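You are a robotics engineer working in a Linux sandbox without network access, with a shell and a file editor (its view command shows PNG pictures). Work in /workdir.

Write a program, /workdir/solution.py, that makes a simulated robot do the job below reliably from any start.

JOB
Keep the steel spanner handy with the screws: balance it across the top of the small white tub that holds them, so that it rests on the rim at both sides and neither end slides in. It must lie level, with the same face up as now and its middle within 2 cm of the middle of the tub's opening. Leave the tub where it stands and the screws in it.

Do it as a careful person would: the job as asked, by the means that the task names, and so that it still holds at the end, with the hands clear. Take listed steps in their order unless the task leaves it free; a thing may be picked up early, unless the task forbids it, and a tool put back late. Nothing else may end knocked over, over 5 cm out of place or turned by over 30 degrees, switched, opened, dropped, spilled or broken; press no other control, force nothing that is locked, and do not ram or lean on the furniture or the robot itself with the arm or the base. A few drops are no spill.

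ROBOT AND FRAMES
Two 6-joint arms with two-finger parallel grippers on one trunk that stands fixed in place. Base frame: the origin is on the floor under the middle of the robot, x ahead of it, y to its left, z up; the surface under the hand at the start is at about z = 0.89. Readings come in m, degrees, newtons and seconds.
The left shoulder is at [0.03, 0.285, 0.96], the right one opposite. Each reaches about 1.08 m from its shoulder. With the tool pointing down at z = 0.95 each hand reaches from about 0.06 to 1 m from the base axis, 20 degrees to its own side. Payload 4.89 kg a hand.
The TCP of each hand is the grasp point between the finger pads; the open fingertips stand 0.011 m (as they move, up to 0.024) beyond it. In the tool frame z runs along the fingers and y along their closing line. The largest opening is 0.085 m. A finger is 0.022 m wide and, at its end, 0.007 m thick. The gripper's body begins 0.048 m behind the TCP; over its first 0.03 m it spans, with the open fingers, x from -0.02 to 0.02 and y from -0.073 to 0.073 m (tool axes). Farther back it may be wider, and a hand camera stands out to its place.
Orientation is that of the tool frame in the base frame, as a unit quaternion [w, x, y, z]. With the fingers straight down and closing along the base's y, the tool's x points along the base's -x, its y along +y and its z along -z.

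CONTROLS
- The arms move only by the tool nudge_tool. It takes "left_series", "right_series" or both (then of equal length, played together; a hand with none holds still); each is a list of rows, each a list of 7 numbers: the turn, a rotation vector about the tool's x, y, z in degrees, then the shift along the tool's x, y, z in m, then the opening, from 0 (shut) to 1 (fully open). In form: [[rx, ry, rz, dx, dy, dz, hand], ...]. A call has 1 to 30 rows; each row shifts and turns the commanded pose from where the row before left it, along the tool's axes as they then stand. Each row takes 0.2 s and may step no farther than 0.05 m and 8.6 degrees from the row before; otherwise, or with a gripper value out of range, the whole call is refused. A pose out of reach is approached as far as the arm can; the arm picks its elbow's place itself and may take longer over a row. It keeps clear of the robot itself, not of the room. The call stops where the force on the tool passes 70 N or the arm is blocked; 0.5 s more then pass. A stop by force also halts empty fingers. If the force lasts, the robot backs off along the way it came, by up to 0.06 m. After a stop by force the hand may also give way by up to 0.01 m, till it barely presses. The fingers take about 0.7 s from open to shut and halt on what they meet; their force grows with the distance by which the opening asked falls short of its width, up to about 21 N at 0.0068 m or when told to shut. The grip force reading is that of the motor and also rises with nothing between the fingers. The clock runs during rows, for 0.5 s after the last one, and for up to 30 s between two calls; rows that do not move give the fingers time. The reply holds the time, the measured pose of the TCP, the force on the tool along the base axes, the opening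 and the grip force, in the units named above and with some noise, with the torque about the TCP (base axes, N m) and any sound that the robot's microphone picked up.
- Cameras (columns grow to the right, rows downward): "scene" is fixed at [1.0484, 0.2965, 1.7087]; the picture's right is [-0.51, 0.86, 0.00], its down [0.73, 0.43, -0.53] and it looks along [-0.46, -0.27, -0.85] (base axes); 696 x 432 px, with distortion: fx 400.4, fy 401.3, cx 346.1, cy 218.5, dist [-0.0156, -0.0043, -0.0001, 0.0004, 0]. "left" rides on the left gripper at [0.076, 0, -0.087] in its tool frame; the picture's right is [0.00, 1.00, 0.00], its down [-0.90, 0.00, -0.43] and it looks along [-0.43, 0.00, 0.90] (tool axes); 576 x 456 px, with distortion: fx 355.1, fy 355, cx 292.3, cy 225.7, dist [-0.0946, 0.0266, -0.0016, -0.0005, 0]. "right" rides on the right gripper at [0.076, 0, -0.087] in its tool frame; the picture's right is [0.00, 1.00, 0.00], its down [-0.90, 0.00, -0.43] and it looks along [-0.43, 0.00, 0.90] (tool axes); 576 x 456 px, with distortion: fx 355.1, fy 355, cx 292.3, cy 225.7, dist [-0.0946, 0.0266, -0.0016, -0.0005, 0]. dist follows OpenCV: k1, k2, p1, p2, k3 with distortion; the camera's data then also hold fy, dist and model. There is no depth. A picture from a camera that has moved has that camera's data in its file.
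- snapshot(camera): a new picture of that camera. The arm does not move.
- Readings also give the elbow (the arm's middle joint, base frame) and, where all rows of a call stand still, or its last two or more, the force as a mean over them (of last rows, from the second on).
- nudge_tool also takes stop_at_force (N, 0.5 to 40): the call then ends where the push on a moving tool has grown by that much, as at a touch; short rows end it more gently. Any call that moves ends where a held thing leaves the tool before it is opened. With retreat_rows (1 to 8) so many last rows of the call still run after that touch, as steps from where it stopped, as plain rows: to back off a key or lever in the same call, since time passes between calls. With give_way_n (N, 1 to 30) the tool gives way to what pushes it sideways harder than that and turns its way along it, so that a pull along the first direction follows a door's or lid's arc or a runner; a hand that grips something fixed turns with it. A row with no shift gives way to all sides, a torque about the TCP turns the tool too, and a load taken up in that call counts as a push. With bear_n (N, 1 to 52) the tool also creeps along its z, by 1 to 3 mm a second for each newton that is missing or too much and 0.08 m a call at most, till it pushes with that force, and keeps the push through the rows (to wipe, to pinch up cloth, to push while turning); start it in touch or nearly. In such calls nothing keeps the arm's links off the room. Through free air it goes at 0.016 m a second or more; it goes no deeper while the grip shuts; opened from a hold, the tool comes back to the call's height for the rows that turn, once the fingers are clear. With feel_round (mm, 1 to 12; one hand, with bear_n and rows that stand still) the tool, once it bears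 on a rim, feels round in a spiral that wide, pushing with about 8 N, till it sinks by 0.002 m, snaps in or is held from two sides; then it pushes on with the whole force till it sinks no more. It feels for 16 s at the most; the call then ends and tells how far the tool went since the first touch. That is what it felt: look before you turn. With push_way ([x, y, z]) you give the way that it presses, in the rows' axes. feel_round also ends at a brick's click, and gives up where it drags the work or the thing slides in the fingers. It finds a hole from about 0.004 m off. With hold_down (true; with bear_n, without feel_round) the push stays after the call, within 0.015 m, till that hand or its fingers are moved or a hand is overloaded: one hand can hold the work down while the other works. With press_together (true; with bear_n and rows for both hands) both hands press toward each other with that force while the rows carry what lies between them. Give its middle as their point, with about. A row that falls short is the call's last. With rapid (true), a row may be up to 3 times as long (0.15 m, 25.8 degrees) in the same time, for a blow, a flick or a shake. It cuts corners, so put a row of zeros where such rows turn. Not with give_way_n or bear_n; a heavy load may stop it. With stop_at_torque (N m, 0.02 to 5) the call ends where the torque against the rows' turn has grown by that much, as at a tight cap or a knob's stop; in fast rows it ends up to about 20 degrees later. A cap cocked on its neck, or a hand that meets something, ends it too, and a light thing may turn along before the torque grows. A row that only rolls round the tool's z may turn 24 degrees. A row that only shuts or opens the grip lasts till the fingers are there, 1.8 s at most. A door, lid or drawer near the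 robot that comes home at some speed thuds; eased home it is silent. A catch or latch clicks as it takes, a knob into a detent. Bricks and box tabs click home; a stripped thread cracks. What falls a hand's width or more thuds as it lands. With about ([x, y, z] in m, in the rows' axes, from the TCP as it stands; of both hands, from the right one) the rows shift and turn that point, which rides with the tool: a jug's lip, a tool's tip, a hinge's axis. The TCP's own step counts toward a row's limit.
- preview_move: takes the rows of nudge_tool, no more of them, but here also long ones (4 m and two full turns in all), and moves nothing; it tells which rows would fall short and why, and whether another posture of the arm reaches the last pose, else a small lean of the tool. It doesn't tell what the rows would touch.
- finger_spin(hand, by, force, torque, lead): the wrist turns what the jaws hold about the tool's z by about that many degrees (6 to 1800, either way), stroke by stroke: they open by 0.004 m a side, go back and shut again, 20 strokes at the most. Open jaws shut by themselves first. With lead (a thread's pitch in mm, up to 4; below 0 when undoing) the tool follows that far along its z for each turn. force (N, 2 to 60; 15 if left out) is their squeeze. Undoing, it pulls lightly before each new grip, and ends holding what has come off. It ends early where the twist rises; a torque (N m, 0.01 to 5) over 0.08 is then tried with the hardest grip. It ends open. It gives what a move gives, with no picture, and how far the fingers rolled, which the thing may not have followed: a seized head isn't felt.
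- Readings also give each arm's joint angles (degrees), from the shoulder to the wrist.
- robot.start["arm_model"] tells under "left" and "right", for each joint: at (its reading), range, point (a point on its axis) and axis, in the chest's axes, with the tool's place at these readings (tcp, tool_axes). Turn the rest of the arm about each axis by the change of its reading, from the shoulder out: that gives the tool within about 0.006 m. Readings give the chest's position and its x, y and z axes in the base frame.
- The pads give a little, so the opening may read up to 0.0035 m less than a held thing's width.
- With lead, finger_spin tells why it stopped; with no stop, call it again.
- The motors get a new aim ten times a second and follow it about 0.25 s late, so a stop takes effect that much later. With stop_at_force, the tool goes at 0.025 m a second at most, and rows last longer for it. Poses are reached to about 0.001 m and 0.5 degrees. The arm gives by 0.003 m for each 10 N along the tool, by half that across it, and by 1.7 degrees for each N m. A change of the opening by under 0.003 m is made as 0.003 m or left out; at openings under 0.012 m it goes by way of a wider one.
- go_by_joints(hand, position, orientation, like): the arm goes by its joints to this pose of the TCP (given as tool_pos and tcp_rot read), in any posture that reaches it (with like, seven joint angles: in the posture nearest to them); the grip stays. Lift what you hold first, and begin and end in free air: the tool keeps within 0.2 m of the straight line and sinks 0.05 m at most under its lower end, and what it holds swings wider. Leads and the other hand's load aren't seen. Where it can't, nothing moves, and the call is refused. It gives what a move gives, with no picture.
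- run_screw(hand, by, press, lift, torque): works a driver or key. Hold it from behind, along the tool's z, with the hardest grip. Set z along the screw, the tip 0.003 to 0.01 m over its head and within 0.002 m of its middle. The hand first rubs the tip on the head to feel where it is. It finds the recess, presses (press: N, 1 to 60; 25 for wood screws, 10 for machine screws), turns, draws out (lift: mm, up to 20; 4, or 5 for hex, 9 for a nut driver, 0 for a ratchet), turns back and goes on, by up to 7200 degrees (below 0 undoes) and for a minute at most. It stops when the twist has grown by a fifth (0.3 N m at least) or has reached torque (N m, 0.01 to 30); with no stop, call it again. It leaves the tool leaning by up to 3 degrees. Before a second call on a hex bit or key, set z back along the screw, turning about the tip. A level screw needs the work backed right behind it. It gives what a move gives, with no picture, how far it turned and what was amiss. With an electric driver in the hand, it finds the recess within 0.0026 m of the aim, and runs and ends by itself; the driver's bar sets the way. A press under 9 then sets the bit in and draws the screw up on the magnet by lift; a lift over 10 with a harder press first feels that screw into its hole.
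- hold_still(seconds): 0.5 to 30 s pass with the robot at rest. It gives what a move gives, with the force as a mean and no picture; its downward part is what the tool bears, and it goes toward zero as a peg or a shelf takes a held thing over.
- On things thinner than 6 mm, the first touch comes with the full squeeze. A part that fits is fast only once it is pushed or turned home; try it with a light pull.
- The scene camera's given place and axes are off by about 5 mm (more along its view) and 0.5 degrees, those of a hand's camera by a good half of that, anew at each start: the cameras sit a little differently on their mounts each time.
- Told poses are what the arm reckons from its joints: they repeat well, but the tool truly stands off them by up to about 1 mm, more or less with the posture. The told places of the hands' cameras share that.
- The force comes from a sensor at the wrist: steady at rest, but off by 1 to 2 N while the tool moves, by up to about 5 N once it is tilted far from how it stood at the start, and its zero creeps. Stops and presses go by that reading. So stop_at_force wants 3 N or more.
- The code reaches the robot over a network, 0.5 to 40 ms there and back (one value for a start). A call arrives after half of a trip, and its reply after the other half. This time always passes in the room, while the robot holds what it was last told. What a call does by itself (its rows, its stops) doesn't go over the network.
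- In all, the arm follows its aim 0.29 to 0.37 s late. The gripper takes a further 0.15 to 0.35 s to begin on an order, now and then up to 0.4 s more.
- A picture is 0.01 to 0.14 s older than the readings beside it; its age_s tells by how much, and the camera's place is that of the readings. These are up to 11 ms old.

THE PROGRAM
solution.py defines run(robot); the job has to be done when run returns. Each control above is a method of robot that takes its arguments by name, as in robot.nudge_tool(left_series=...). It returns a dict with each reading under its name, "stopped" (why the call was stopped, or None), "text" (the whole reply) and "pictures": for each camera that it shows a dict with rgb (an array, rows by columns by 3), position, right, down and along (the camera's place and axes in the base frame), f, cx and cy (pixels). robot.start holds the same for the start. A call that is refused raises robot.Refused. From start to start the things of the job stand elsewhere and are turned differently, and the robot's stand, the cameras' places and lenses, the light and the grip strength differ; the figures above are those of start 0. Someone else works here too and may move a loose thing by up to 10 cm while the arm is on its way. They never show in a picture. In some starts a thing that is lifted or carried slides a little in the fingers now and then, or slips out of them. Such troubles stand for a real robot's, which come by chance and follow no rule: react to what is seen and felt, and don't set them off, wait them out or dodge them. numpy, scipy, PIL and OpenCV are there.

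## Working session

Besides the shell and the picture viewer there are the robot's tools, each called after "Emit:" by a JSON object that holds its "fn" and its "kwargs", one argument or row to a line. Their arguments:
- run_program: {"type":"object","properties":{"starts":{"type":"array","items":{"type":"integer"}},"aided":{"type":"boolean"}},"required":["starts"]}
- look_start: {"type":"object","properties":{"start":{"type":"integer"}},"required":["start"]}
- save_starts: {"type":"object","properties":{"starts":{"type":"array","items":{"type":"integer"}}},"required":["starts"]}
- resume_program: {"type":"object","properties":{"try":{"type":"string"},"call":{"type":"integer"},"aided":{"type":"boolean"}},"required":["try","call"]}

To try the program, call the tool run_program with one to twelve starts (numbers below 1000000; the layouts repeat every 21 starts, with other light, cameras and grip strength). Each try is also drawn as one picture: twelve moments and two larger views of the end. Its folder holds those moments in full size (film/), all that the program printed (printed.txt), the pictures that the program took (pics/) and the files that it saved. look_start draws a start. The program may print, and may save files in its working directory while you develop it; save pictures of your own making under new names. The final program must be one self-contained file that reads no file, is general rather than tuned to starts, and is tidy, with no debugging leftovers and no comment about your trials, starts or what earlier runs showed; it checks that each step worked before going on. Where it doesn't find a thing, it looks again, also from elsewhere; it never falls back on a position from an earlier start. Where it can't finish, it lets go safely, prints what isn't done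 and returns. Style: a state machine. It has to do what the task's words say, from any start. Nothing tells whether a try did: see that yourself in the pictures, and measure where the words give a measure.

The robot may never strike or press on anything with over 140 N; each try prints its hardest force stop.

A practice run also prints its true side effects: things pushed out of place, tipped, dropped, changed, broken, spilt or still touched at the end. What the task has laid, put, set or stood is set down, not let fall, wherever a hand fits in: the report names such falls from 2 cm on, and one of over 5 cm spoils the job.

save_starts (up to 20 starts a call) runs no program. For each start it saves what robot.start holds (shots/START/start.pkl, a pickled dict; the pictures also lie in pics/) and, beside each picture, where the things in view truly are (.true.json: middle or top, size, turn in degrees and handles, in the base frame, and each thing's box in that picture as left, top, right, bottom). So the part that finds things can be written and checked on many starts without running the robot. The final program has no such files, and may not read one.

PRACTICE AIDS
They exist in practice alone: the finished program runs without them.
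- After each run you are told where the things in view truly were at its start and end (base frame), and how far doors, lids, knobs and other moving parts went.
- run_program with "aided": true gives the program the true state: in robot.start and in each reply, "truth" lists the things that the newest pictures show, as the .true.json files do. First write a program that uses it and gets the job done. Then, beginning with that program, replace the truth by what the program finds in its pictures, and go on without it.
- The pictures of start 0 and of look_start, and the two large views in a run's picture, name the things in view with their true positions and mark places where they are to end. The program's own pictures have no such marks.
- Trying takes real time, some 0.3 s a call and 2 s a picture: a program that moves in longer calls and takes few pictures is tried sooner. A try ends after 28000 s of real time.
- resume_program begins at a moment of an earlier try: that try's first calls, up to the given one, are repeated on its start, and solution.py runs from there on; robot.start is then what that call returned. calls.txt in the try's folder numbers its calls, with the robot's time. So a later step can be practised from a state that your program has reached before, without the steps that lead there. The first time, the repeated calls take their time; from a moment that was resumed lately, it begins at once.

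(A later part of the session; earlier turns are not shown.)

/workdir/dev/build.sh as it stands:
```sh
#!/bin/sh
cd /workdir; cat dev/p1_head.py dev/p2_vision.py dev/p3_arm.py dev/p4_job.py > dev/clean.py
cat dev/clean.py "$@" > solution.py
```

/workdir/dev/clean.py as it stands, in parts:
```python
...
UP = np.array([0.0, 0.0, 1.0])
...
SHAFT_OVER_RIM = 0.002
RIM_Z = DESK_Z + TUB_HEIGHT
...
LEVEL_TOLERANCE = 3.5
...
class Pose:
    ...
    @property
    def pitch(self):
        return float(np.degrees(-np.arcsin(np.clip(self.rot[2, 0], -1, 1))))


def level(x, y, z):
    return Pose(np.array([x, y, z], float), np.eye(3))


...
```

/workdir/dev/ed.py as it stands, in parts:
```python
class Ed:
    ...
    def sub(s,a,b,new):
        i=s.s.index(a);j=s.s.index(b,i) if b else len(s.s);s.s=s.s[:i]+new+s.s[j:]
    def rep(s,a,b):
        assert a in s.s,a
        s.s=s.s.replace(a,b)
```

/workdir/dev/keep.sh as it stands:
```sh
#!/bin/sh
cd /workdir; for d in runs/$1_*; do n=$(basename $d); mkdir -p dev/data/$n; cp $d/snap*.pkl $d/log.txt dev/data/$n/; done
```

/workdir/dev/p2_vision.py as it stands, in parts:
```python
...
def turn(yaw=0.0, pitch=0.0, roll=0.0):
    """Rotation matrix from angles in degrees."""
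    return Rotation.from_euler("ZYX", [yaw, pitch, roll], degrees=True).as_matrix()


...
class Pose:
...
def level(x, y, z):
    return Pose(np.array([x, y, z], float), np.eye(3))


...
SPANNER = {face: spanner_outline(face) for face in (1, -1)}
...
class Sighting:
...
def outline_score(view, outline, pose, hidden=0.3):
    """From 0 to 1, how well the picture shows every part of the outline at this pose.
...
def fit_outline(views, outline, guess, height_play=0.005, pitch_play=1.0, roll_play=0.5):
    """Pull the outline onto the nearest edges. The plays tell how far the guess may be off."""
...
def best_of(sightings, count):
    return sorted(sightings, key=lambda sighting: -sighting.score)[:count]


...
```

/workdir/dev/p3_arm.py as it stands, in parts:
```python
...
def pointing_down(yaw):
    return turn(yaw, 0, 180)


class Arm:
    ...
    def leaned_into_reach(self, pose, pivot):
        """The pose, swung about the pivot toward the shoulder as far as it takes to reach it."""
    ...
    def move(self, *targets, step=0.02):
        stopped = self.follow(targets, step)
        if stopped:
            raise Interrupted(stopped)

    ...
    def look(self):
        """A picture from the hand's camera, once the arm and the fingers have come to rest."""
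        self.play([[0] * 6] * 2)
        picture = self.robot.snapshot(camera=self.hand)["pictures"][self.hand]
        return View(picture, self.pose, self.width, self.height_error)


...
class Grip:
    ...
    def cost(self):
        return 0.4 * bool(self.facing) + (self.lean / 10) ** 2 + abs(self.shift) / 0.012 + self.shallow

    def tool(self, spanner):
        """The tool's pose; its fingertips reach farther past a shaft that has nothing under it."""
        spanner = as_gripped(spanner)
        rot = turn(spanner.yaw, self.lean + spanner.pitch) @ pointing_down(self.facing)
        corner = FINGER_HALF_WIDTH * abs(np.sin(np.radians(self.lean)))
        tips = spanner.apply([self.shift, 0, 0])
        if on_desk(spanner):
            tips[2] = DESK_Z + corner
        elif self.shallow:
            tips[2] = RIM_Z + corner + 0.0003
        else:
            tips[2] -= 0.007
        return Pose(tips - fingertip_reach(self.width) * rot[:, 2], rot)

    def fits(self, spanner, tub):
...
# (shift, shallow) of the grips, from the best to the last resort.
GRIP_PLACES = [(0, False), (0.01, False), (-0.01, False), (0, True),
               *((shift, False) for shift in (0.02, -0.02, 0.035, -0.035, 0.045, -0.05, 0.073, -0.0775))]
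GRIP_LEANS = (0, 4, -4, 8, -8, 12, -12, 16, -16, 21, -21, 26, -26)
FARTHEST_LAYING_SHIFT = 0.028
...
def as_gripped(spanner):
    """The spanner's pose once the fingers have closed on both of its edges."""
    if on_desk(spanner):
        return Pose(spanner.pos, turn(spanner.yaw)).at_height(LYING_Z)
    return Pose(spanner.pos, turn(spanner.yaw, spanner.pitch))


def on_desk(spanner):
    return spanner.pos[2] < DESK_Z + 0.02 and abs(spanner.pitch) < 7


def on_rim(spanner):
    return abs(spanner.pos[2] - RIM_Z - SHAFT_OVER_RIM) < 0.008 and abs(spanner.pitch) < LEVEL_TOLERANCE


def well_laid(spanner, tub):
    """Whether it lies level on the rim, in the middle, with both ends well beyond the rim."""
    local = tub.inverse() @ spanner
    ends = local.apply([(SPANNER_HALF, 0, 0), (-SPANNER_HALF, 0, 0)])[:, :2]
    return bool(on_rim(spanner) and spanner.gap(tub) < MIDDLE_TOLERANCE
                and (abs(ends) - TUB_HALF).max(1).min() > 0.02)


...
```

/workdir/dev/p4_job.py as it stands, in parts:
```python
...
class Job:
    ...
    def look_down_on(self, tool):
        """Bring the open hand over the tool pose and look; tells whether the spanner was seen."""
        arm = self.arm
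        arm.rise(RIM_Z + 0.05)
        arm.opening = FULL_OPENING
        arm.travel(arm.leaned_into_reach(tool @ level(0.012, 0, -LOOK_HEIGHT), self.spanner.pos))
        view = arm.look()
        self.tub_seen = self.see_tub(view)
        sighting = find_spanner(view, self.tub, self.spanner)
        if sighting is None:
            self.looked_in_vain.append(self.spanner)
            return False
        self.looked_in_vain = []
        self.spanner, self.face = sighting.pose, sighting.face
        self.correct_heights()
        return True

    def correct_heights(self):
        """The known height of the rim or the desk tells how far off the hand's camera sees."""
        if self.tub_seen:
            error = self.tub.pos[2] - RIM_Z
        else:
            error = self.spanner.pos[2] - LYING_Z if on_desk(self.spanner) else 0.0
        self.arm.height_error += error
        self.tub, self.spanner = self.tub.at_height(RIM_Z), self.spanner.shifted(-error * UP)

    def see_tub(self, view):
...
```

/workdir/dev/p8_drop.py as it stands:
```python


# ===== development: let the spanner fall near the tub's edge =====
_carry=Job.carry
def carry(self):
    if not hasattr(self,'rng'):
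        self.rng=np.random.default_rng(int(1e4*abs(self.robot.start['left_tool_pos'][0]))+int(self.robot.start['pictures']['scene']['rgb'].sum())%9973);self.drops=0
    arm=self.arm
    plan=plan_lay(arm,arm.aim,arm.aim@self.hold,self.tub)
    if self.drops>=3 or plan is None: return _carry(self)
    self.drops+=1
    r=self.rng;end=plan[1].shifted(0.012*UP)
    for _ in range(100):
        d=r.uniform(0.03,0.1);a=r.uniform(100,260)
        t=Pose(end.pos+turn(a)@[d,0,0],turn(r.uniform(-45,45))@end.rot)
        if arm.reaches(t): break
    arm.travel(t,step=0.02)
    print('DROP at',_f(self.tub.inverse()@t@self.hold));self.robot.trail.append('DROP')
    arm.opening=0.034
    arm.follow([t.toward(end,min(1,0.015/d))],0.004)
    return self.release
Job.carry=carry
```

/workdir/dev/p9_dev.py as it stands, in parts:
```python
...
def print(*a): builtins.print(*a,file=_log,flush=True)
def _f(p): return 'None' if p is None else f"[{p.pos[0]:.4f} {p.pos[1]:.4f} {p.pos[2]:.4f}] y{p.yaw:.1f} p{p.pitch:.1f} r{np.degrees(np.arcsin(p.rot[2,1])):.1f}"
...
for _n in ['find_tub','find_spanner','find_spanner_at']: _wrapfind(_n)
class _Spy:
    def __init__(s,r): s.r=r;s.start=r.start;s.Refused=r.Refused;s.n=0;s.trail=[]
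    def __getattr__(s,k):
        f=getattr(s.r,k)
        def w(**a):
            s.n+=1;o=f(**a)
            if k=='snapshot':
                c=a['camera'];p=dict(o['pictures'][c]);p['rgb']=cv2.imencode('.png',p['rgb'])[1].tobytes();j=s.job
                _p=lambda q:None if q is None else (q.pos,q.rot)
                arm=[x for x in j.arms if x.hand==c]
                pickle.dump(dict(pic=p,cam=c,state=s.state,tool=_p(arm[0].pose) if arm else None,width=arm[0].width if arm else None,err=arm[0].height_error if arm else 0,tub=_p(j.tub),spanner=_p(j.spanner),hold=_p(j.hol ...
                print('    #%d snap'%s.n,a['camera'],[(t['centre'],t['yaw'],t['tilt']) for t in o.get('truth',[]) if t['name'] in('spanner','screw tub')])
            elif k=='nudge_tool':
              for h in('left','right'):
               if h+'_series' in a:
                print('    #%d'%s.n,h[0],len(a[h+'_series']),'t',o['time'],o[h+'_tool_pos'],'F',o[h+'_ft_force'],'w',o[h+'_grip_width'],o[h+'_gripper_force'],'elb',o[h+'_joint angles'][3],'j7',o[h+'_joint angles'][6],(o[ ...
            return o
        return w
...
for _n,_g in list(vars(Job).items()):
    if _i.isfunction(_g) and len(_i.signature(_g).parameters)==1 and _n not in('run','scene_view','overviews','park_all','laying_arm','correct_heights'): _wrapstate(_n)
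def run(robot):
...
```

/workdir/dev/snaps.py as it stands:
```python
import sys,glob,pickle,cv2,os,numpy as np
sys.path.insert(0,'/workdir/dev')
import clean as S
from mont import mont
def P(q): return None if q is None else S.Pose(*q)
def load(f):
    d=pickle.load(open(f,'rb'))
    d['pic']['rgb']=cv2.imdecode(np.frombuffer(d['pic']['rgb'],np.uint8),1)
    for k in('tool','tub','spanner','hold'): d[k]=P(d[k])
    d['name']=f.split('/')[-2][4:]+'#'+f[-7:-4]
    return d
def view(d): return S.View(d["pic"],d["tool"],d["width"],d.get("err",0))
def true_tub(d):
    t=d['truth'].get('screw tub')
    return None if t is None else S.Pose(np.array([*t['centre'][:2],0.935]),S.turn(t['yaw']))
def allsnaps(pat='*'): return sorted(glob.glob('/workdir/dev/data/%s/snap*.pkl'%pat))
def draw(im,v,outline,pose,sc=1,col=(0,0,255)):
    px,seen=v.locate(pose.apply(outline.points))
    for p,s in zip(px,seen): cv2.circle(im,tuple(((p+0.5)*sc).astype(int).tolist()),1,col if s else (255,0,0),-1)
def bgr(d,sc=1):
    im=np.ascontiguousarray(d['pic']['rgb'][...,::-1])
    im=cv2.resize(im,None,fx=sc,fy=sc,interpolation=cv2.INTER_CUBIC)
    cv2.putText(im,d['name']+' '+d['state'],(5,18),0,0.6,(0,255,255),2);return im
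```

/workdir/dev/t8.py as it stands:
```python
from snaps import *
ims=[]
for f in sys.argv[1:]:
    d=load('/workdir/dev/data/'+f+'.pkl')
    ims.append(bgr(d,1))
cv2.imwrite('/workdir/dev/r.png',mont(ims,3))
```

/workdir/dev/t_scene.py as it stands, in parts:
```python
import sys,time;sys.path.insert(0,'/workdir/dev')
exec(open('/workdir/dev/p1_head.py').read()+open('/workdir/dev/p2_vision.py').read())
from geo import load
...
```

```bash
cd /workdir/dev; grep -n -B3 -A32 'shallow=True' data/009_start60/log.txt | cut -c1-200 | head -90; echo; grep -n -B3 -A25 'shallow=True' data/009_start54/log.txt | cut -c1-200 | head -70
```

```text
65-     find_spanner [0.6611 0.1356 0.9389] y108.6 p0.2 r0.1 s=0.81 face 1
66-== judge left    
67-== plan left    
68:== approach left Grip(facing=0, lean=0, shift=0, shallow=True)   
69-    #38 l 2 t 54.4 [0.6568, 0.1475, 1.0448] F [-0.7, -0.2, 0.4] w 0.0848 0.0 elb 78.5 j7 -58.4 
70-    #39 l 2 t 55.4 [0.656, 0.148, 1.0449] F [0.1, -0.3, 0.3] w 0.0848 0.0 elb 78.7 j7 -58.5 
71-    #40 snap left [([0.663, 0.134, 0.938], 109.0, 1), ([0.698, 0.099, 0.912], 164.0, 0)]
72-     find_tub [0.6947 0.1006 0.9350] y164.3 p-0.1 r0.0 s=0.85 face 1
73-     find_spanner [0.6608 0.1356 0.9381] y108.7 p0.3 r0.1 s=0.81 face 1
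74-== descend left    
75-    #41 l 4 t 57.6 [0.6598, 0.1356, 0.9756] F [-0.1, -0.4, 0.1] w 0.0312 0.1 elb 84.2 j7 -57.5 
76-    #42 l 3 t 58.8 [0.6598, 0.1356, 0.9758] F [-0.1, -0.5, 0.5] w 0.0312 0.1 elb 84.2 j7 -57.5 
77-    #43 l 1 t 59.6 [0.6598, 0.1356, 0.9758] F [-0.5, -0.3, 0.2] w 0.0312 0.0 elb 84.2 j7 -57.5 
78-    #44 l 2 t 60.6 [0.6598, 0.1356, 0.9758] F [0.2, -0.2, 0.2] w 0.0312 0.0 elb 84.2 j7 -57.5 
79-    #45 snap left [([0.663, 0.134, 0.938], 109.0, 1), ([0.698, 0.099, 0.912], 164.0, 0)]
80-     find_spanner_at [0.6611 0.1360 0.9375] y108.7 p1.3 r0.1 s=0.82 face 1
81-== grasp left    
82-    #46 l 2 t 61.9 [0.6602, 0.1363, 0.9715] F [-0.9, -0.4, 0.4] w 0.0312 0.1 elb 85.1 j7 -57.8 
83-    #47 l 13 t 65.2 [0.6597, 0.1364, 0.9604] F [-0.2, -0.6, 0.3] w 0.0312 0.1 elb 86.1 j7 -57.8 
84-    #48 l 3 t 67.0 [0.6598, 0.1364, 0.9602] F [-0.9, -0.4, 0.6] w 0.0 20.7 elb 86.1 j7 -57.8 stopped in row 3 (left hand): the held thing left the tool; the commanded pose is now the measured one
85-grasp: the spanner is not in the fingers as planned
86-== release left   hold [-0.0005 0.0010 0.0227] y0.1 p-0.4 r-0.2 
87-    #49 l 3 t 68.6 [0.6598, 0.1364, 0.9601] F [-1.0, -0.3, 0.6] w 0.032 0.0 elb 86.1 j7 -57.8 
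88-    #50 l 1 t 69.4 [0.6599, 0.1366, 0.9721] F [-0.4, -0.3, -0.2] w 0.032 0.1 elb 85.1 j7 -57.8 
89-== inspect left    
90-    #51 l 1 t 70.2 [0.6598, 0.1364, 0.9859] F [-0.4, -0.1, -0.3] w 0.032 0.0 elb 83.9 j7 -57.8 
91-    #52 l 2 t 71.8 [0.6561, 0.1464, 1.0478] F [0.2, -0.1, 0.0] w 0.0852 0.0 elb 78.1 j7 -58.2 
92-    #53 l 2 t 72.8 [0.6561, 0.1464, 1.0478] F [-0.3, -0.3, 0.3] w 0.0852 0.1 elb 78.1 j7 -58.2 
93-    #54 snap left [([0.666, 0.129, 0.926], 112.0, 20), ([0.698, 0.099, 0.912], 164.0, 0)]
94-     find_tub [0.6945 0.1005 0.9352] y164.3 p-0.1 r0.0 s=0.86 face 1
95-     find_spanner [0.6632 0.1322 0.9269] y111.3 p-19.3 r-12.3 s=0.79 face 1
96-== judge left    
97-== plan left    
98-== approach left Grip(facing=0, lean=0, shift=-0.02, shallow=False)   
99-    #55 l 3 t 81.5 [0.671, 0.1086, 1.0272] F [-0.2, 0.5, 0.5] w 0.0852 0.1 elb 58.4 j7 -46.0 
100-    #56 l 2 t 82.5 [0.6709, 0.1084, 1.0271] F [0.0, 0.3, 0.5] w 0.0852 0.0 elb 58.4 j7 -46.1 

231-     find_spanner [0.8634 0.0956 0.9363] y-173.3 p-0.2 r-0.0 s=0.70 face 1
232-== judge left    
233-== plan left    
234:== approach left Grip(facing=0, lean=4, shift=0, shallow=True)   
235-    #135 l 1 t 239.8 [0.8441, 0.0935, 1.0446] F [0.4, 0.1, 0.2] w 0.0851 0.0 elb 27.6 j7 20.4 
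236-    #136 l 2 t 240.8 [0.8442, 0.0938, 1.0445] F [0.3, -0.1, 0.4] w 0.0851 0.0 elb 27.6 j7 20.4 
237-    #137 snap left [([0.864, 0.097, 0.937], -173.0, 2), ([0.891, 0.067, 0.912], -64.0, 0)]
238-     find_tub [0.8906 0.0649 0.9346] y116.3 p-0.1 r0.1 s=0.80 face 1
239-     find_spanner [0.8640 0.0961 0.9347] y-173.3 p0.0 r-0.1 s=0.73 face 1
240-== descend left    
241-    #138 l 4 t 243.0 [0.8621, 0.0962, 0.9771] F [0.2, 0.0, 0.4] w 0.0319 0.0 elb 33.4 j7 20.0 
242-    #139 l 3 t 244.2 [0.8622, 0.0963, 0.977] F [0.4, 0.0, 0.1] w 0.0319 0.1 elb 33.5 j7 20.0 
243-    #140 l 1 t 245.1 [0.8622, 0.0963, 0.9769] F [0.3, -0.4, 0.3] w 0.0319 0.2 elb 33.5 j7 20.0 
244-    #141 l 2 t 246.1 [0.8622, 0.0963, 0.9769] F [0.5, -0.4, 0.3] w 0.0319 0.0 elb 33.5 j7 20.0 
245-    #142 snap left [([0.864, 0.097, 0.937], -173.0, 2), ([0.891, 0.067, 0.912], -64.0, 0)]
246-     find_spanner_at [0.8635 0.0957 0.9357] y-173.3 p0.7 r-0.1 s=0.76 face 1
247-== grasp left    
248-    #143 l 2 t 247.5 [0.8612, 0.0961, 0.9728] F [0.4, -0.2, 0.3] w 0.0319 0.1 elb 36.1 j7 20.0 
249-    #144 l 13 t 250.7 [0.861, 0.0962, 0.9606] F [0.2, -0.3, 0.5] w 0.0319 0.0 elb 37.8 j7 20.0 
250-    #145 l 3 t 252.6 [0.861, 0.0961, 0.9606] F [0.3, 0.1, 0.0] w 0.0137 29.2 elb 37.8 j7 20.0 
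251-    #146 l 2 t 253.6 [0.861, 0.0961, 0.9606] F [0.1, -0.1, 0.3] w 0.0137 29.8 elb 37.8 j7 20.0 
252-    #147 snap left [([0.864, 0.096, 0.937], -172.0, 2), ([0.892, 0.067, 0.912], -64.0, 0)]
253-     find_spanner_at [0.8636 0.0941 0.9370] y-172.4 p0.6 r0.1 s=0.74 face 1
254-== lift left   hold [-0.0005 -0.0006 0.0250] y-0.2 p3.8 r0.3 
255-    #148 l 2 t 255.0 [0.8609, 0.0961, 0.9746] F [0.4, -0.3, -0.7] w 0.0137 29.9 elb 35.8 j7 20.0 
256-== carry left   hold [-0.0005 -0.0006 0.0250] y-0.2 p3.8 r0.3 
257-    #149 l 3 t 256.2 [0.8877, 0.0657, 0.9745] F [0.4, 0.0, -0.8] w 0.0137 29.8 elb 16.5 j7 40.6 
258-== align left   hold [-0.0005 -0.0006 0.0250] y-0.2 p3.8 r0.3 
259-    #150 l 2 t 257.2 [0.8877, 0.0662, 0.9741] F [0.4, -0.4, -0.9] w 0.0137 29.8 elb 16.6 j7 40.5 
```

```bash
cd /workdir/dev; for f in data/00[789]_*/log.txt; do awk -v f=$(basename $(dirname $f)) '/^== approach/{g=$0} /^== grasp/{sub(/== approach/,"",g); printf "%s %s ->",f,g; on=1; next} on&&/^== /{printf " %s",$2; if($2=="inspect"){print "";on=0}}' $f; done | grep -v 'shift=0, shallow=False' | sed -e 's/  */ /g'
```

```text
008_start54 right Grip(facing=0, lean=0, shift=0) relay -> lift set_aside release inspect
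008_start54 left Grip(facing=0, lean=4, shift=0) -> lift carry release inspect
008_start54 left Grip(facing=0, lean=8, shift=0) -> lift carry release inspect
008_start54 left Grip(facing=0, lean=4, shift=0) -> lift carry release inspect
008_start55 left Grip(facing=0, lean=0, shift=0) -> lift carry release inspect
008_start55 right Grip(facing=0, lean=8, shift=0) -> lift carry release inspect
008_start55 left Grip(facing=0, lean=0, shift=0) -> lift carry release inspect
008_start55 left Grip(facing=0, lean=0, shift=0) -> lift carry align lower release inspect
008_start56 left Grip(facing=0, lean=0, shift=0) -> lift carry release inspect
008_start56 left Grip(facing=0, lean=0, shift=0) -> lift carry release inspect
008_start56 left Grip(facing=0, lean=0, shift=0.01) -> lift carry release inspect
008_start56 left Grip(facing=0, lean=0, shift=0.05) relay -> release inspect
008_start56 left Grip(facing=0, lean=0, shift=0.05) relay -> release inspect
008_start56 left Grip(facing=0, lean=0, shift=0.05) relay -> release inspect
008_start56 left Grip(facing=0, lean=0, shift=0.05) relay -> release inspect
008_start56 left Grip(facing=0, lean=0, shift=0.05) relay -> release inspect
008_start56 left Grip(facing=0, lean=0, shift=0.05) relay -> release inspect
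008_start56 left Grip(facing=0, lean=0, shift=0.05) relay -> lift set_aside release inspect
008_start56 left Grip(facing=0, lean=0, shift=0) -> lift carry align lower release inspect
008_start57 right Grip(facing=0, lean=0, shift=0) -> lift regroup release inspect
008_start57 right Grip(facing=0, lean=0, shift=0) -> lift carry release inspect
008_start57 right Grip(facing=180, lean=0, shift=0) -> lift carry release inspect
008_start57 right Grip(facing=0, lean=12, shift=0.01) -> lift carry release inspect
008_start57 left Grip(facing=0, lean=0, shift=0) -> lift carry align lower release inspect
008_start58 right Grip(facing=0, lean=4, shift=0) -> lift carry release inspect
008_start58 right Grip(facing=0, lean=4, shift=0) -> lift carry release inspect
008_start58 right Grip(facing=0, lean=4, shift=-0.01) -> lift carry release inspect
008_start58 right Grip(facing=0, lean=0, shift=0.05) relay -> release inspect
008_start58 right Grip(facing=0, lean=0, shift=0.05) relay -> release inspect
008_start58 right Grip(facing=0, lean=0, shift=0.05) relay -> release inspect
008_start58 right Grip(facing=0, lean=0, shift=0.05) relay -> release inspect
008_start58 left Grip(facing=0, lean=0, shift=0.05) relay -> release inspect
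008_start59 right Grip(facing=0, lean=0, shift=0) -> lift carry release inspect
008_start59 right Grip(facing=0, lean=0, shift=0.02) -> lift carry release inspect
008_start59 right Grip(facing=180, lean=0, shift=0) -> lift carry release inspect
009_start54 left Grip(facing=0, lean=4, shift=0, shallow=True) -> lift carry align lower release inspect
009_start56 left Grip(facing=0, lean=0, shift=-0.01, shallow=False) -> lift carry release inspect
009_start56 left Grip(facing=180, lean=-12, shift=0.02, shallow=False) -> lift carry release inspect
009_start58 right Grip(facing=0, lean=4, shift=-0.01, shallow=False) -> lift carry release inspect
009_start58 right Grip(facing=0, lean=4, shift=0, shallow=True) -> lift carry align lower release inspect
009_start59 right Grip(facing=0, lean=0, shift=0.01, shallow=False) -> lift carry release inspect
009_start59 right Grip(facing=0, lean=0, shift=0, shallow=True) -> lift carry align lower release inspect
009_start60 left Grip(facing=0, lean=0, shift=0, shallow=True) -> release inspect
009_start60 left Grip(facing=0, lean=0, shift=-0.02, shallow=False) -> lift carry release inspect
009_start60 left Grip(facing=180, lean=0, shift=0.035, shallow=False) relay -> lift set_aside release inspect
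009_start60 left Grip(facing=0, lean=0, shift=0.02, shallow=False) -> lift carry align lower release inspect
009_start61 left Grip(facing=0, lean=26, shift=-0.02, shallow=False) -> lift carry align lower release inspect
009_start62 left Grip(facing=0, lean=4, shift=0.01, shallow=False) -> lift carry regroup release inspect
009_start62 left Grip(facing=0, lean=0, shift=0.073, shallow=False) relay -> lift set_aside release inspect
009_start62 left Grip(facing=0, lean=12, shift=0.045, shallow=False) relay -> lift set_aside release inspect
009_start63 left Grip(facing=0, lean=0, shift=0.02, shallow=False) -> release inspect
```

```bash
cd /workdir/dev; cat > /tmp/e.py <<'E'
from ed import Ed
with Ed('p1_head.py') as e:
    e.rep('''        return float(np.degrees(-np.arcsin(np.clip(self.rot[2, 0], -1, 1))))
''','''        return float(np.degrees(-np.arcsin(np.clip(self.rot[2, 0], -1, 1))))

    @property
    def roll(self):
        return float(np.degrees(np.arctan2(self.rot[2, 1], self.rot[2, 2])))
''') if 'def pitch' in open('p1_head.py').read() else None
E
grep -n 'def pitch' p*.py; cat ed.py
```

```text
p2_vision.py:48:    def pitch(self):
class Ed:
    def __init__(s,p): s.p='/workdir/dev/'+p;s.s=open(s.p).read()
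    def __enter__(s): return s
    def __exit__(s,t,*a):
        if t is None: open(s.p,'w').write(s.s)
    def sub(s,a,b,new):
        i=s.s.index(a);j=s.s.index(b,i) if b else len(s.s);s.s=s.s[:i]+new+s.s[j:]
    def rep(s,a,b):
        assert a in s.s,a
        s.s=s.s.replace(a,b)
```

```bash
cd /workdir/dev; cat > /tmp/e.py <<'E'
from ed import Ed
with Ed('p2_vision.py') as e:
    e.rep('''        return float(np.degrees(-np.arcsin(np.clip(self.rot[2, 0], -1, 1))))
''','''        return float(np.degrees(-np.arcsin(np.clip(self.rot[2, 0], -1, 1))))

    @property
    def roll(self):
        return float(np.degrees(np.arctan2(self.rot[2, 1], self.rot[2, 2])))
''')
    e.s+='''

def spanner_in_depth(views, guess, face):
    """The spanner's pose from several views, given its pose as the first of them shows it."""
    outline, ray = SPANNER[face], guess.pos - views[0].eye
    sightings = []
    for farther, pitch, roll in itertools.product((0.94, 1, 1.06), (-6, 0, 6), (-15, 0, 15)):
        start = Pose(views[0].eye + farther * ray, guess.rot @ turn(0, pitch, roll))
        pose = fit_outline(views, outline, start, height_play=0.01, pitch_play=8, roll_play=10)
        sightings.append(Sighting(pose, np.mean([outline_score(view, outline, pose) for view in views])))
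    return best_of(sightings, 1)[0].pose
'''
with Ed('p3_arm.py') as e:
    e.rep('''        rot = turn(spanner.yaw, self.lean + spanner.pitch) @ pointing_down(self.facing)
''','''        rot = spanner.rot @ turn(pitch=self.lean) @ pointing_down(self.facing)
''')
    e.rep('''        else:
            tips[2] -= 0.007
''','''        else:
            tips -= 0.007 * spanner.rot[:, 2]
''')
    e.rep('''    return Pose(spanner.pos, turn(spanner.yaw, spanner.pitch))
''','''    roll = 0 if on_rim(spanner) else np.clip(spanner.roll, -16, 16)
    return Pose(spanner.pos, turn(spanner.yaw, spanner.pitch, roll))
''')
    e.rep('''    return abs(spanner.pos[2] - RIM_Z - SHAFT_OVER_RIM) < 0.008 and abs(spanner.pitch) < LEVEL_TOLERANCE
''','''    return (abs(spanner.pos[2] - RIM_Z - SHAFT_OVER_RIM) < 0.008
            and abs(spanner.pitch) < LEVEL_TOLERANCE and abs(spanner.roll) < 10)
''')
    e.sub('GRIP_PLACES = [','GRIP_LEANS','''GRIP_PLACES = [*((shift, False) for shift in (0, 0.01, -0.01, 0.02, -0.02)), (0, True),
               *((shift, False) for shift in (0.035, -0.035, 0.045, -0.05, 0.073, -0.0775))]
''')
    e.rep("+ abs(self.shift) / 0.012 + self.shallow","+ abs(self.shift) / 0.012 + 2 * self.shallow")
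with Ed('p4_job.py') as e:
    e.rep('''        self.correct_heights()
        return True

    def correct_heights(self):''','''        self.correct_heights(view)
        if not (on_desk(self.spanner) or well_laid(self.spanner, self.tub)):
            self.spanner = spanner_in_depth([view, *self.side_views()], self.spanner, self.face)
        return True

    def side_views(self):
        above = self.arm.aim
        for aside in (0.035, -0.035):
            self.arm.move(self.arm.leaned_into_reach(above @ level(0, aside, 0), self.spanner.pos))
            yield self.arm.look()

    def correct_heights(self, view):''')
    e.rep('''        self.arm.height_error += error
''','''        self.arm.height_error += error
        view.eye -= error * UP
''')
with Ed('p9_dev.py') as e:
    e.rep("'laying_arm','correct_heights'","'laying_arm','side_views'")
    e.rep("class _Spy:","_sid=spanner_in_depth\ndef spanner_in_depth(*a):\n    r=_sid(*a);print('     in_depth',_f(r),'tilt %.1f'%np.degrees(np.arccos(r.rot[2,2])));return r\nclass _Spy:")
E
PYTHONPATH=. python3 /tmp/e.py && ./build.sh dev/p8_drop.py dev/p9_dev.py && python3 -c "import clean"; cat ../runs/009_start63/calls.txt | sed -n 28,40p | cut -c1-150
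```

```text
28 38.9 s snapshot
29 40.8 s nudge_tool
30 44.5 s nudge_tool
31 46.7 s nudge_tool
32 47.9 s nudge_tool
33 48.7 s nudge_tool
34 49.5 s nudge_tool
35 51.4 s nudge_tool
36 52.4 s nudge_tool
37 52.4 s snapshot
38 60.8 s nudge_tool
39 61.8 s nudge_tool
40 61.8 s snapshot
```

Emit:
{"fn": "run_program", "kwargs": {
  "starts": [63,64,65,66,67,68],
  "aided": true
}}

```text
start 63: the program ran to its end; ended at 164 s after 119 calls; force stops 0; side effects: none; picture: runs/010_start63/film.png
truly, at the start (base frame, m): spanner middle [0.622, -0.147, 0.894], turned 90.0 degrees; screw tub middle [0.888, 0.108, 0.912], turned 49.0 degrees; laptop middle [0.87, 0.45, 0.899], turned -93.0 degrees; thumbscrew middle [0.86, 0.077, 0.902], turned 52.0 degrees; first pine bench laptop power button middle [0.956, 0.27, 0.909], slid to -0.0 (shut 0.0, open 0.002); thumbscrew middle [0.881, 0.061, 0.902], turned 47.0 degrees; thumbscrew middle [0.899, 0.079, 0.902], turned 47.0 degrees; thumbscrew middle [0.918, 0.101, 0.902], turned 49.0 degrees; thumbscrew middle [0.934, 0.123, 0.902], turned 49.0 degrees
truly, at the end (base frame, m): spanner middle [0.888, 0.107, 0.937], turned 140.0 degrees; screw tub middle [0.888, 0.108, 0.912], turned 49.0 degrees
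truly, parts that move: first pine bench laptop power button slides from 0 (shut) to 2 (open) mm: -0 at the start, -0 to -0 on the way, -0 at the end; first pine bench laptop lid turns from 0 (shut) to 130 (open) degrees: 108 at the start, 108 to 108 on the way, 108 at the end
surve grasp DROP grasp DROP grasp DROP grasp lower leave

start 64: the program ran to its end; ended at 163 s after 131 calls; force stops 0; side effects: none; picture: runs/010_start64/film.png
truly, at the start (base frame, m): spanner middle [0.768, 0.012, 0.894], turned 90.0 degrees; screw tub middle [0.898, 0.172, 0.912], turned -167.0 degrees; thumbscrew middle [0.852, 0.188, 0.902], turned -167.0 degrees
truly, at the end (base frame, m): spanner middle [0.902, 0.173, 0.937], turned 103.0 degrees; screw tub middle [0.903, 0.173, 0.912], turned -168.0 degrees
truly, parts that move: first pine bench laptop power button slides from 0 (shut) to 2 (open) mm: -0 at the start, -0 to -0 on the way, -0 at the end; first pine bench laptop lid turns from 0 (shut) to 130 (open) degrees: 108 at the start, 108 to 108 on the way, 108 at the end
surve grasp DROP grasp DROP grasp DROP grasp lower leave

start 65: the program ran to its end; ended at 187 s after 130 calls; force stops 0; side effects: none; picture: runs/010_start65/film.png
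truly, at the start (base frame, m): spanner middle [0.669, -0.012, 0.894], turned 90.0 degrees; screw tub middle [0.806, 0.056, 0.912], turned 177.0 degrees; thumbscrew middle [0.766, 0.083, 0.902], turned 177.0 degrees; thumbscrew middle [0.792, 0.084, 0.902], turned 177.0 degrees; laptop middle [0.87, 0.45, 0.899], turned -93.0 degrees; thumbscrew middle [0.822, 0.082, 0.902], turned 175.0 degrees; thumbscrew middle [0.847, 0.08, 0.902], turned 175.0 degrees; first pine bench laptop power button middle [0.956, 0.27, 0.909], slid to -0.0 (shut 0.0, open 0.002); thumbscrew middle [0.848, 0.053, 0.902], turned -180.0 degrees
truly, at the end (base frame, m): spanner middle [0.808, 0.054, 0.937], turned 89.0 degrees; screw tub middle [0.809, 0.055, 0.912], turned 179.0 degrees
truly, parts that move: first pine bench laptop power button slides from 0 (shut) to 2 (open) mm: -0 at the start, -0 to -0 on the way, -0 at the end; first pine bench laptop lid turns from 0 (shut) to 130 (open) degrees: 108 at the start, 108 to 108 on the way, 108 at the end
surve grasp DROP grasp DROP grasp DROP grasp lower leave

start 66: the program ran to its end; ended at 58 s after 32 calls; force stops 0; side effects: none; picture: runs/010_start66/film.png
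truly, at the start (base frame, m): spanner middle [0.651, -0.034, 0.894], turned 90.0 degrees; screw tub middle [0.86, 0.148, 0.912], turned 116.0 degrees; thumbscrew middle [0.865, 0.196, 0.902], turned 116.0 degrees; thumbscrew middle [0.878, 0.173, 0.902], turned 115.0 degrees; laptop middle [0.87, 0.45, 0.899], turned -93.0 degrees
truly, at the end (base frame, m): spanner middle [0.852, 0.134, 0.926], turned -106.0 degrees; screw tub middle [0.86, 0.148, 0.912], turned 116.0 degrees
truly, parts that move: first pine bench laptop power button slides from 0 (shut) to 2 (open) mm: -0 at the start, -0 to -0 on the way, -0 at the end; first pine bench laptop lid turns from 0 (shut) to 130 (open) degrees: 108 at the start, 108 to 108 on the way, 108 at the end
surve grasp DROP give_ no hand can take the spanner where it lies

start 67: the program ran to its end; ended at 177 s after 131 calls; force stops 0; side effects: none; picture: runs/010_start67/film.png
truly, at the start (base frame, m): spanner middle [0.754, -0.131, 0.894], turned 90.0 degrees; screw tub middle [0.849, 0.18, 0.912], turned 45.0 degrees; thumbscrew middle [0.818, 0.151, 0.902], turned 48.0 degrees; thumbscrew middle [0.839, 0.134, 0.902], turned 43.0 degrees
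truly, at the end (base frame, m): spanner middle [0.848, 0.177, 0.937], turned 136.0 degrees; screw tub middle [0.849, 0.179, 0.912], turned 46.0 degrees
truly, parts that move: first pine bench laptop power button slides from 0 (shut) to 2 (open) mm: -0 at the start, -0 to -0 on the way, -0 at the end; first pine bench laptop lid turns from 0 (shut) to 130 (open) degrees: 108 at the start, 108 to 108 on the way, 108 at the end
surve grasp DROP grasp DROP grasp DROP grasp lower leave

start 68: the program ran to its end; ended at 232 s after 143 calls; force stops 0; side effects: none; picture: runs/010_start68/film.png
truly, at the start (base frame, m): spanner middle [0.582, -0.096, 0.894], turned 90.0 degrees; screw tub middle [0.865, 0.008, 0.912], turned 2.0 degrees; first pine bench laptop power button middle [0.906, 0.32, 0.909], slid to -0.0 (shut 0.0, open 0.002); laptop middle [0.82, 0.5, 0.899], turned -93.0 degrees; thumbscrew middle [0.823, 0.008, 0.902], turned 4.0 degrees; thumbscrew middle [0.851, -0.019, 0.902], turned -1.0 degrees; first pine bench laptop lid middle [0.988, 0.491, 1.032], turned to 108.0 degrees (shut 0.0, open 130.0); thumbscrew middle [0.881, -0.019, 0.902], turned 1.0 degrees
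truly, at the end (base frame, m): spanner middle [0.864, 0.008, 0.937], turned 92.0 degrees; screw tub middle [0.865, 0.009, 0.912], turned 2.0 degrees
truly, parts that move: first pine bench laptop power button slides from 0 (shut) to 2 (open) mm: -0 at the start, -0 to -0 on the way, -0 at the end; first pine bench laptop lid turns from 0 (shut) to 130 (open) degrees: 108 at the start, 108 to 108 on the way, 108 at the end
surve grasp DROP grasp DROP grasp regro grasp lower leave
```

```bash
cd /workdir; dev/keep.sh 010; for s in 63 64 65 66 67 68; do echo "--- $s"; grep -E 'in_depth|snap (left|right)|^== (approach|regroup|grasp|set_aside)|DROP|grasp:|lower:' dev/data/010_start$s/log.txt | awk '/snap/{l=$0;next} /in_depth/{sub(/\), \(.*/,"",l); print l, $0; next} {print}' | sed -e 's/  */ /g' | cut -c1-170; done
```

```text
--- 63
== approach left Grip(facing=0, lean=4, shift=0, shallow=False) 
== grasp left 
DROP at [-0.0486 0.0613 0.0140] y94.1 p0.0 r0.0
 #31 snap left [([0.8, 0.121, 0.927], 145.0, 23 in_depth [0.7984 0.1228 0.9264] y143.7 p23.0 r1.1 tilt 23.0
== approach left Grip(facing=0, lean=4, shift=0, shallow=False) 
 #40 snap left [([0.8, 0.121, 0.927], 145.0, 23 in_depth [0.7984 0.1230 0.9265] y143.5 p22.7 r4.1 tilt 23.1
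== grasp left 
DROP at [-0.0451 0.0398 0.0140] y81.3 p0.0 r0.0
 #65 snap left [([0.829, 0.101, 0.938], 131.0, 3 in_depth [0.8284 0.1030 0.9393] y130.1 p0.9 r-1.4 tilt 1.7
== approach left Grip(facing=0, lean=4, shift=0, shallow=True) 
 #74 snap left [([0.829, 0.101, 0.938], 131.0, 3 in_depth [0.8286 0.1028 0.9387] y130.1 p1.1 r-0.2 tilt 1.1
== grasp left 
DROP at [-0.0512 0.0532 0.0139] y66.7 p0.1 r-0.0
== approach left Grip(facing=0, lean=4, shift=0, shallow=False) 
== grasp left 
--- 64
== approach left Grip(facing=0, lean=0, shift=0, shallow=False) 
== grasp left 
DROP at [-0.0634 0.0075 0.0140] y68.7 p0.0 r0.0
 #31 snap left [([0.837, 0.179, 0.937], 82.0, 2 in_depth [0.8389 0.1761 0.9379] y81.9 p-0.8 r-9.2 tilt 9.2
== approach left Grip(facing=0, lean=0, shift=-0.01, shallow=False) 
 #40 snap left [([0.837, 0.179, 0.937], 82.0, 2 in_depth [0.8385 0.1759 0.9385] y81.8 p-1.2 r-8.5 tilt 8.5
== grasp left 
DROP at [-0.0432 -0.0024 0.0140] y123.8 p0.1 r0.0
 #65 snap left [([0.856, 0.16, 0.937], 136.0, 2 in_depth [0.8579 0.1584 0.9382] y135.2 p-0.8 r1.7 tilt 1.8
== approach left Grip(facing=0, lean=0, shift=0, shallow=True) 
 #74 snap left [([0.856, 0.16, 0.937], 136.0, 2 in_depth [0.8583 0.1589 0.9379] y135.2 p-0.4 r4.6 tilt 4.6
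== grasp left 
DROP at [-0.0405 0.0005 0.0140] y116.9 p0.1 r-3.0
 #99 snap left [([0.863, 0.165, 0.937], 130.0, 1 in_depth [0.8656 0.1634 0.9389] y129.6 p-1.0 r0.8 tilt 1.2
== approach left Grip(facing=0, lean=4, shift=-0.02, shallow=False) 
 #108 snap left [([0.863, 0.165, 0.937], 130.0, 1 in_depth [0.8659 0.1636 0.9386] y129.6 p-0.9 r5.1 tilt 5.2
== grasp left 
--- 65
== approach left Grip(facing=0, lean=0, shift=0, shallow=False) 
== grasp left 
DROP at [0.0140 -0.0506 0.0139] y-118.3 p0.0 r-0.1
 #31 snap left [([0.797, 0.098, 0.937], 61.0, 2 in_depth [0.7966 0.0971 0.9373] y60.5 p-1.3 r-0.8 tilt 1.5
== approach left Grip(facing=0, lean=0, shift=0, shallow=True) 
 #40 snap left [([0.797, 0.098, 0.937], 61.0, 2 in_depth [0.7964 0.0975 0.9373] y60.6 p-1.3 r-1.2 tilt 1.7
== grasp left 
DROP at [0.0315 -0.0721 0.0140] y-122.4 p-0.0 r-0.0
 #64 snap left [([0.776, 0.132, 0.925], 53.0, 23 in_depth [0.7757 0.1315 0.9241] y52.5 p23.5 r-12.1 tilt 26.8
== approach left Grip(facing=0, lean=0, shift=0, shallow=False) 
 #73 snap left [([0.776, 0.132, 0.925], 53.0, 23 in_depth [0.7751 0.1309 0.9256] y52.2 p21.2 r-11.5 tilt 24.4
== grasp left 
DROP at [0.0355 -0.0752 0.0140] y-58.7 p-0.0 r0.0
 #98 snap left [([0.774, 0.135, 0.924], 123.0, 23 in_depth [0.7737 0.1332 0.9231] y122.2 p22.3 r10.8 tilt 25.1
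== approach left Grip(facing=0, lean=0, shift=0, shallow=False) 
 #107 snap left [([0.774, 0.135, 0.924], 123.0, 23 in_depth [0.7740 0.1321 0.9239] y121.9 p20.6 r16.7 tilt 27.0
== grasp left 
--- 66
== approach left Grip(facing=0, lean=0, shift=0, shallow=False) 
== grasp left 
DROP at [-0.0149 0.0460 0.0140] y130.4 p-0.0 r0.0
 #31 snap left [([0.852, 0.134, 0.926], -106.0, 19 in_depth [0.8484 0.1317 0.9292] y-107.1 p-15.5 r-15.9 tilt 22.5
--- 67
== approach left Grip(facing=0, lean=4, shift=0, shallow=False) 
== grasp left 
DROP at [-0.0331 -0.0133 0.0140] y82.9 p0.0 r0.0
 #31 snap left [([0.836, 0.152, 0.937], 129.0, 0 in_depth [0.8365 0.1506 0.9382] y128.3 p-0.4 r3.8 tilt 3.9
== approach left Grip(facing=0, lean=0, shift=0, shallow=False) 
 #40 snap left [([0.836, 0.152, 0.937], 129.0, 0 in_depth [0.8364 0.1505 0.9382] y128.3 p-0.6 r0.7 tilt 0.9
== grasp left 
DROP at [-0.0449 -0.0226 0.0140] y76.9 p-0.0 r0.0
 #65 snap left [([0.832, 0.133, 0.937], 123.0, 0 in_depth [0.8320 0.1314 0.9380] y122.4 p-0.4 r1.3 tilt 1.3
== approach left Grip(facing=0, lean=0, shift=0, shallow=True) 
 #74 snap left [([0.832, 0.133, 0.937], 123.0, 0 in_depth [0.8319 0.1313 0.9384] y122.5 p-0.8 r2.2 tilt 2.4
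== grasp left 
DROP at [0.0180 0.0707 0.0140] y88.3 p-0.0 r0.0
 #99 snap left [([0.805, 0.243, 0.927], 133.0, 23 in_depth [0.8050 0.2419 0.9272] y132.5 p23.6 r-1.4 tilt 23.7
== approach left Grip(facing=0, lean=0, shift=0, shallow=False) 
 #108 snap left [([0.805, 0.243, 0.927], 133.0, 23 in_depth [0.8049 0.2415 0.9274] y132.5 p22.0 r-3.9 tilt 22.4
== grasp left 
--- 68
== approach left Grip(facing=0, lean=4, shift=0, shallow=False) 
== approach left Grip(facing=0, lean=4, shift=0, shallow=False) 
== grasp left 
DROP at [-0.0395 -0.0689 0.0140] y69.0 p-0.0 r-3.0
 #43 snap left [([0.838, -0.101, 0.918], 59.0, 19 in_depth [0.8366 -0.0976 0.9179] y58.6 p-17.2 r11.6 tilt 21.0
== approach right Grip(facing=0, lean=-4, shift=0, shallow=False) 
 #53 snap right [([0.838, -0.101, 0.918], 59.0, 19 in_depth [0.8386 -0.0994 0.9175] y58.1 p-16.0 r4.5 tilt 16.6
== grasp right 
DROP at [-0.0225 -0.0899 0.0140] y116.7 p0.0 r-6.0
 #78 snap right [([0.843, -0.079, 0.923], 119.0, 22 in_depth [0.8427 -0.0777 0.9226] y118.3 p-20.4 r-9.6 tilt 22.7
== approach right Grip(facing=0, lean=-4, shift=0, shallow=False) 
 #87 snap right [([0.843, -0.079, 0.923], 119.0, 22 in_depth [0.8428 -0.0767 0.9236] y118.3 p-20.6 r-11.6 tilt 23.9
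== grasp right 
== regroup right hold [0.0001 0.0006 0.0155] y0.0 p-4.2 r0.2 
 #111 snap right [([0.844, -0.079, 0.923], 120.0, 22 in_depth [0.8433 -0.0779 0.9213] y119.6 p-20.0 r-7.3 tilt 21.4
== approach right Grip(facing=0, lean=-4, shift=0, shallow=False) 
 #120 snap right [([0.844, -0.079, 0.923], 120.0, 22 in_depth [0.8433 -0.0768 0.9238] y119.7 p-20.8 r-12.7 tilt 24.7
== grasp right 
```

```bash
cd /workdir/dev; ls data/010_start66; python3 t8.py 010_start66/$(ls data/010_start66 | grep snap | tail -3 | sed 's/.pkl//' | head -1) 010_start66/$(ls data/010_start66 | grep snap | tail -2 | sed 's/.pkl//' | head -1) 010_start66/$(ls data/010_start66 | grep snap | tail -1 | sed 's/.pkl//')
```

```text
log.txt
snap001.pkl
snap005.pkl
snap010.pkl
snap016.pkl
snap025.pkl
snap028.pkl
snap031.pkl
```

View /workdir/dev/r.png

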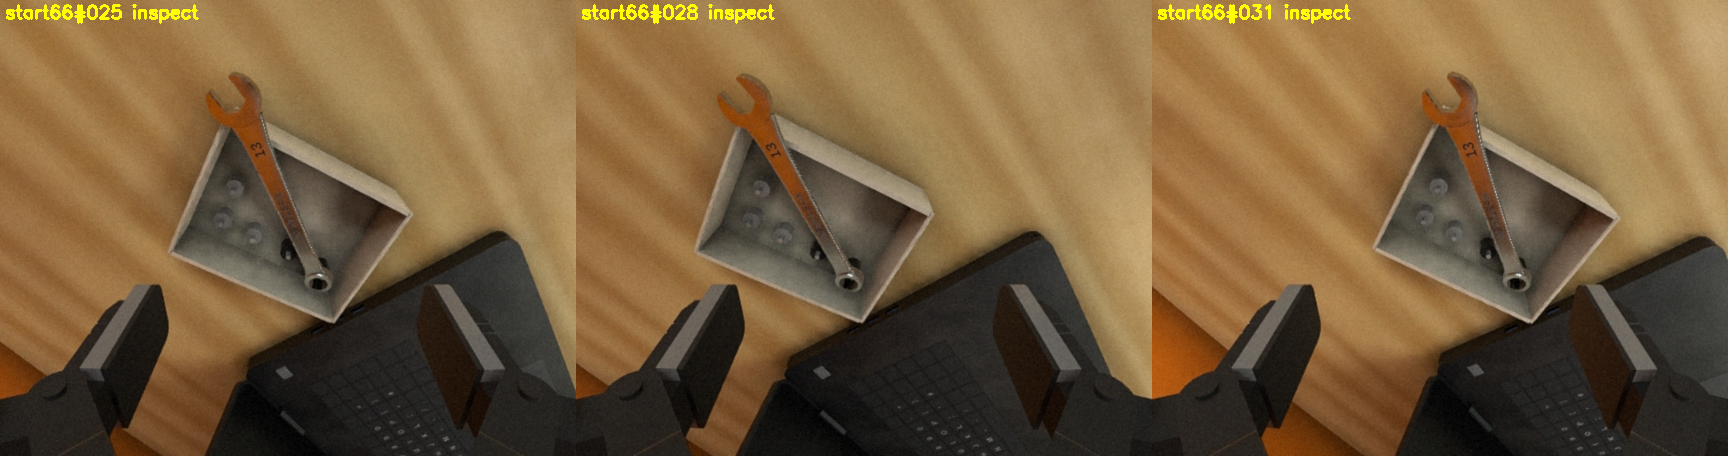

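```bash
cd /workdir/dev; cat t_plan.py | head -30; tail -12 data/010_start66/log.txt | cut -c1-200
```

```text
import sys,time;sys.path.insert(0,'/workdir/dev')
from clean import *
from geo import load
class R: pass
for i in range(int(sys.argv[1]),int(sys.argv[2])):
    s,t=load(i);r=R();r.start=s;j=Job(r);v=View(s['pictures']['scene']);t0=time.time()
    tub=find_tub(v);sp=find_spanner(v,tub.pose);t1=time.time()
    picks=possible_picks(j.arms,sp.pose,tub.pose);d=plan_pick(picks,sp.pose,tub.pose)
    o=''
    if d:
        tool=d[2].tool(sp.pose);l=plan_lay(d[1],tool,sp.pose,tub.pose)[1]
        o=f'{d[0]:.1f} {d[1].hand} {d[2]} tw {d[1].posture(tool)[2]:.0f}->{d[1].posture(l)[2]:.0f} roll {np.degrees(np.arcsin(l.rot[2,1])):.0f}'
    print(i,np.round((sp.pose.pos-t['spanner']['centre'])*1000),sp.face,f'{sp.score:.2f} {tub.score:.2f}',o,f'{t1-t0:.1f}s {time.time()-t1:.1f}s')
a=j.arms[0];print(a.posture(a.pose),s['left_joint angles'],a.stretch,a.wrist_link,a.wrist_aside,a.hand_length, a.posture(Pose(np.array([.806,.056,.963]),pointing_down(87))))
    #26 l 2 t 49.5 [0.8113, 0.1483, 1.0558] F [0.2, 0.2, -0.2] w 0.085 0.0 elb 40.4 j7 63.7 
    #27 l 2 t 50.5 [0.8113, 0.1482, 1.0559] F [-0.2, 0.5, 0.1] w 0.085 0.1 elb 40.3 j7 63.6 
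    #28 snap left [([0.852, 0.134, 0.926], -106.0, 19), ([0.86, 0.148, 0.912], 116.0, 0)]
    #29 l 4 t 52.1 [0.8595, 0.1104, 1.0572] F [0.1, 0.6, -0.2] w 0.085 0.0 elb 21.5 j7 65.4 
    #30 l 2 t 53.2 [0.8595, 0.1106, 1.0573] F [-0.2, 0.8, 0.2] w 0.085 0.1 elb 21.6 j7 65.4 
    #31 snap left [([0.852, 0.134, 0.926], -106.0, 19), ([0.86, 0.148, 0.912], 116.0, 0)]
     in_depth [0.8484 0.1317 0.9292] y-107.1 p-15.5 r-15.9 tilt 22.5
== judge left    
== plan left    
== give_up left    
    #32 l 16 t 57.8 [0.4188, 0.4187, 1.1506] F [0.3, 0.1, 0.0] w 0.085 0.0 elb 105.9 j7 -21.4 
Not done: no hand can take the spanner where it lies.
```

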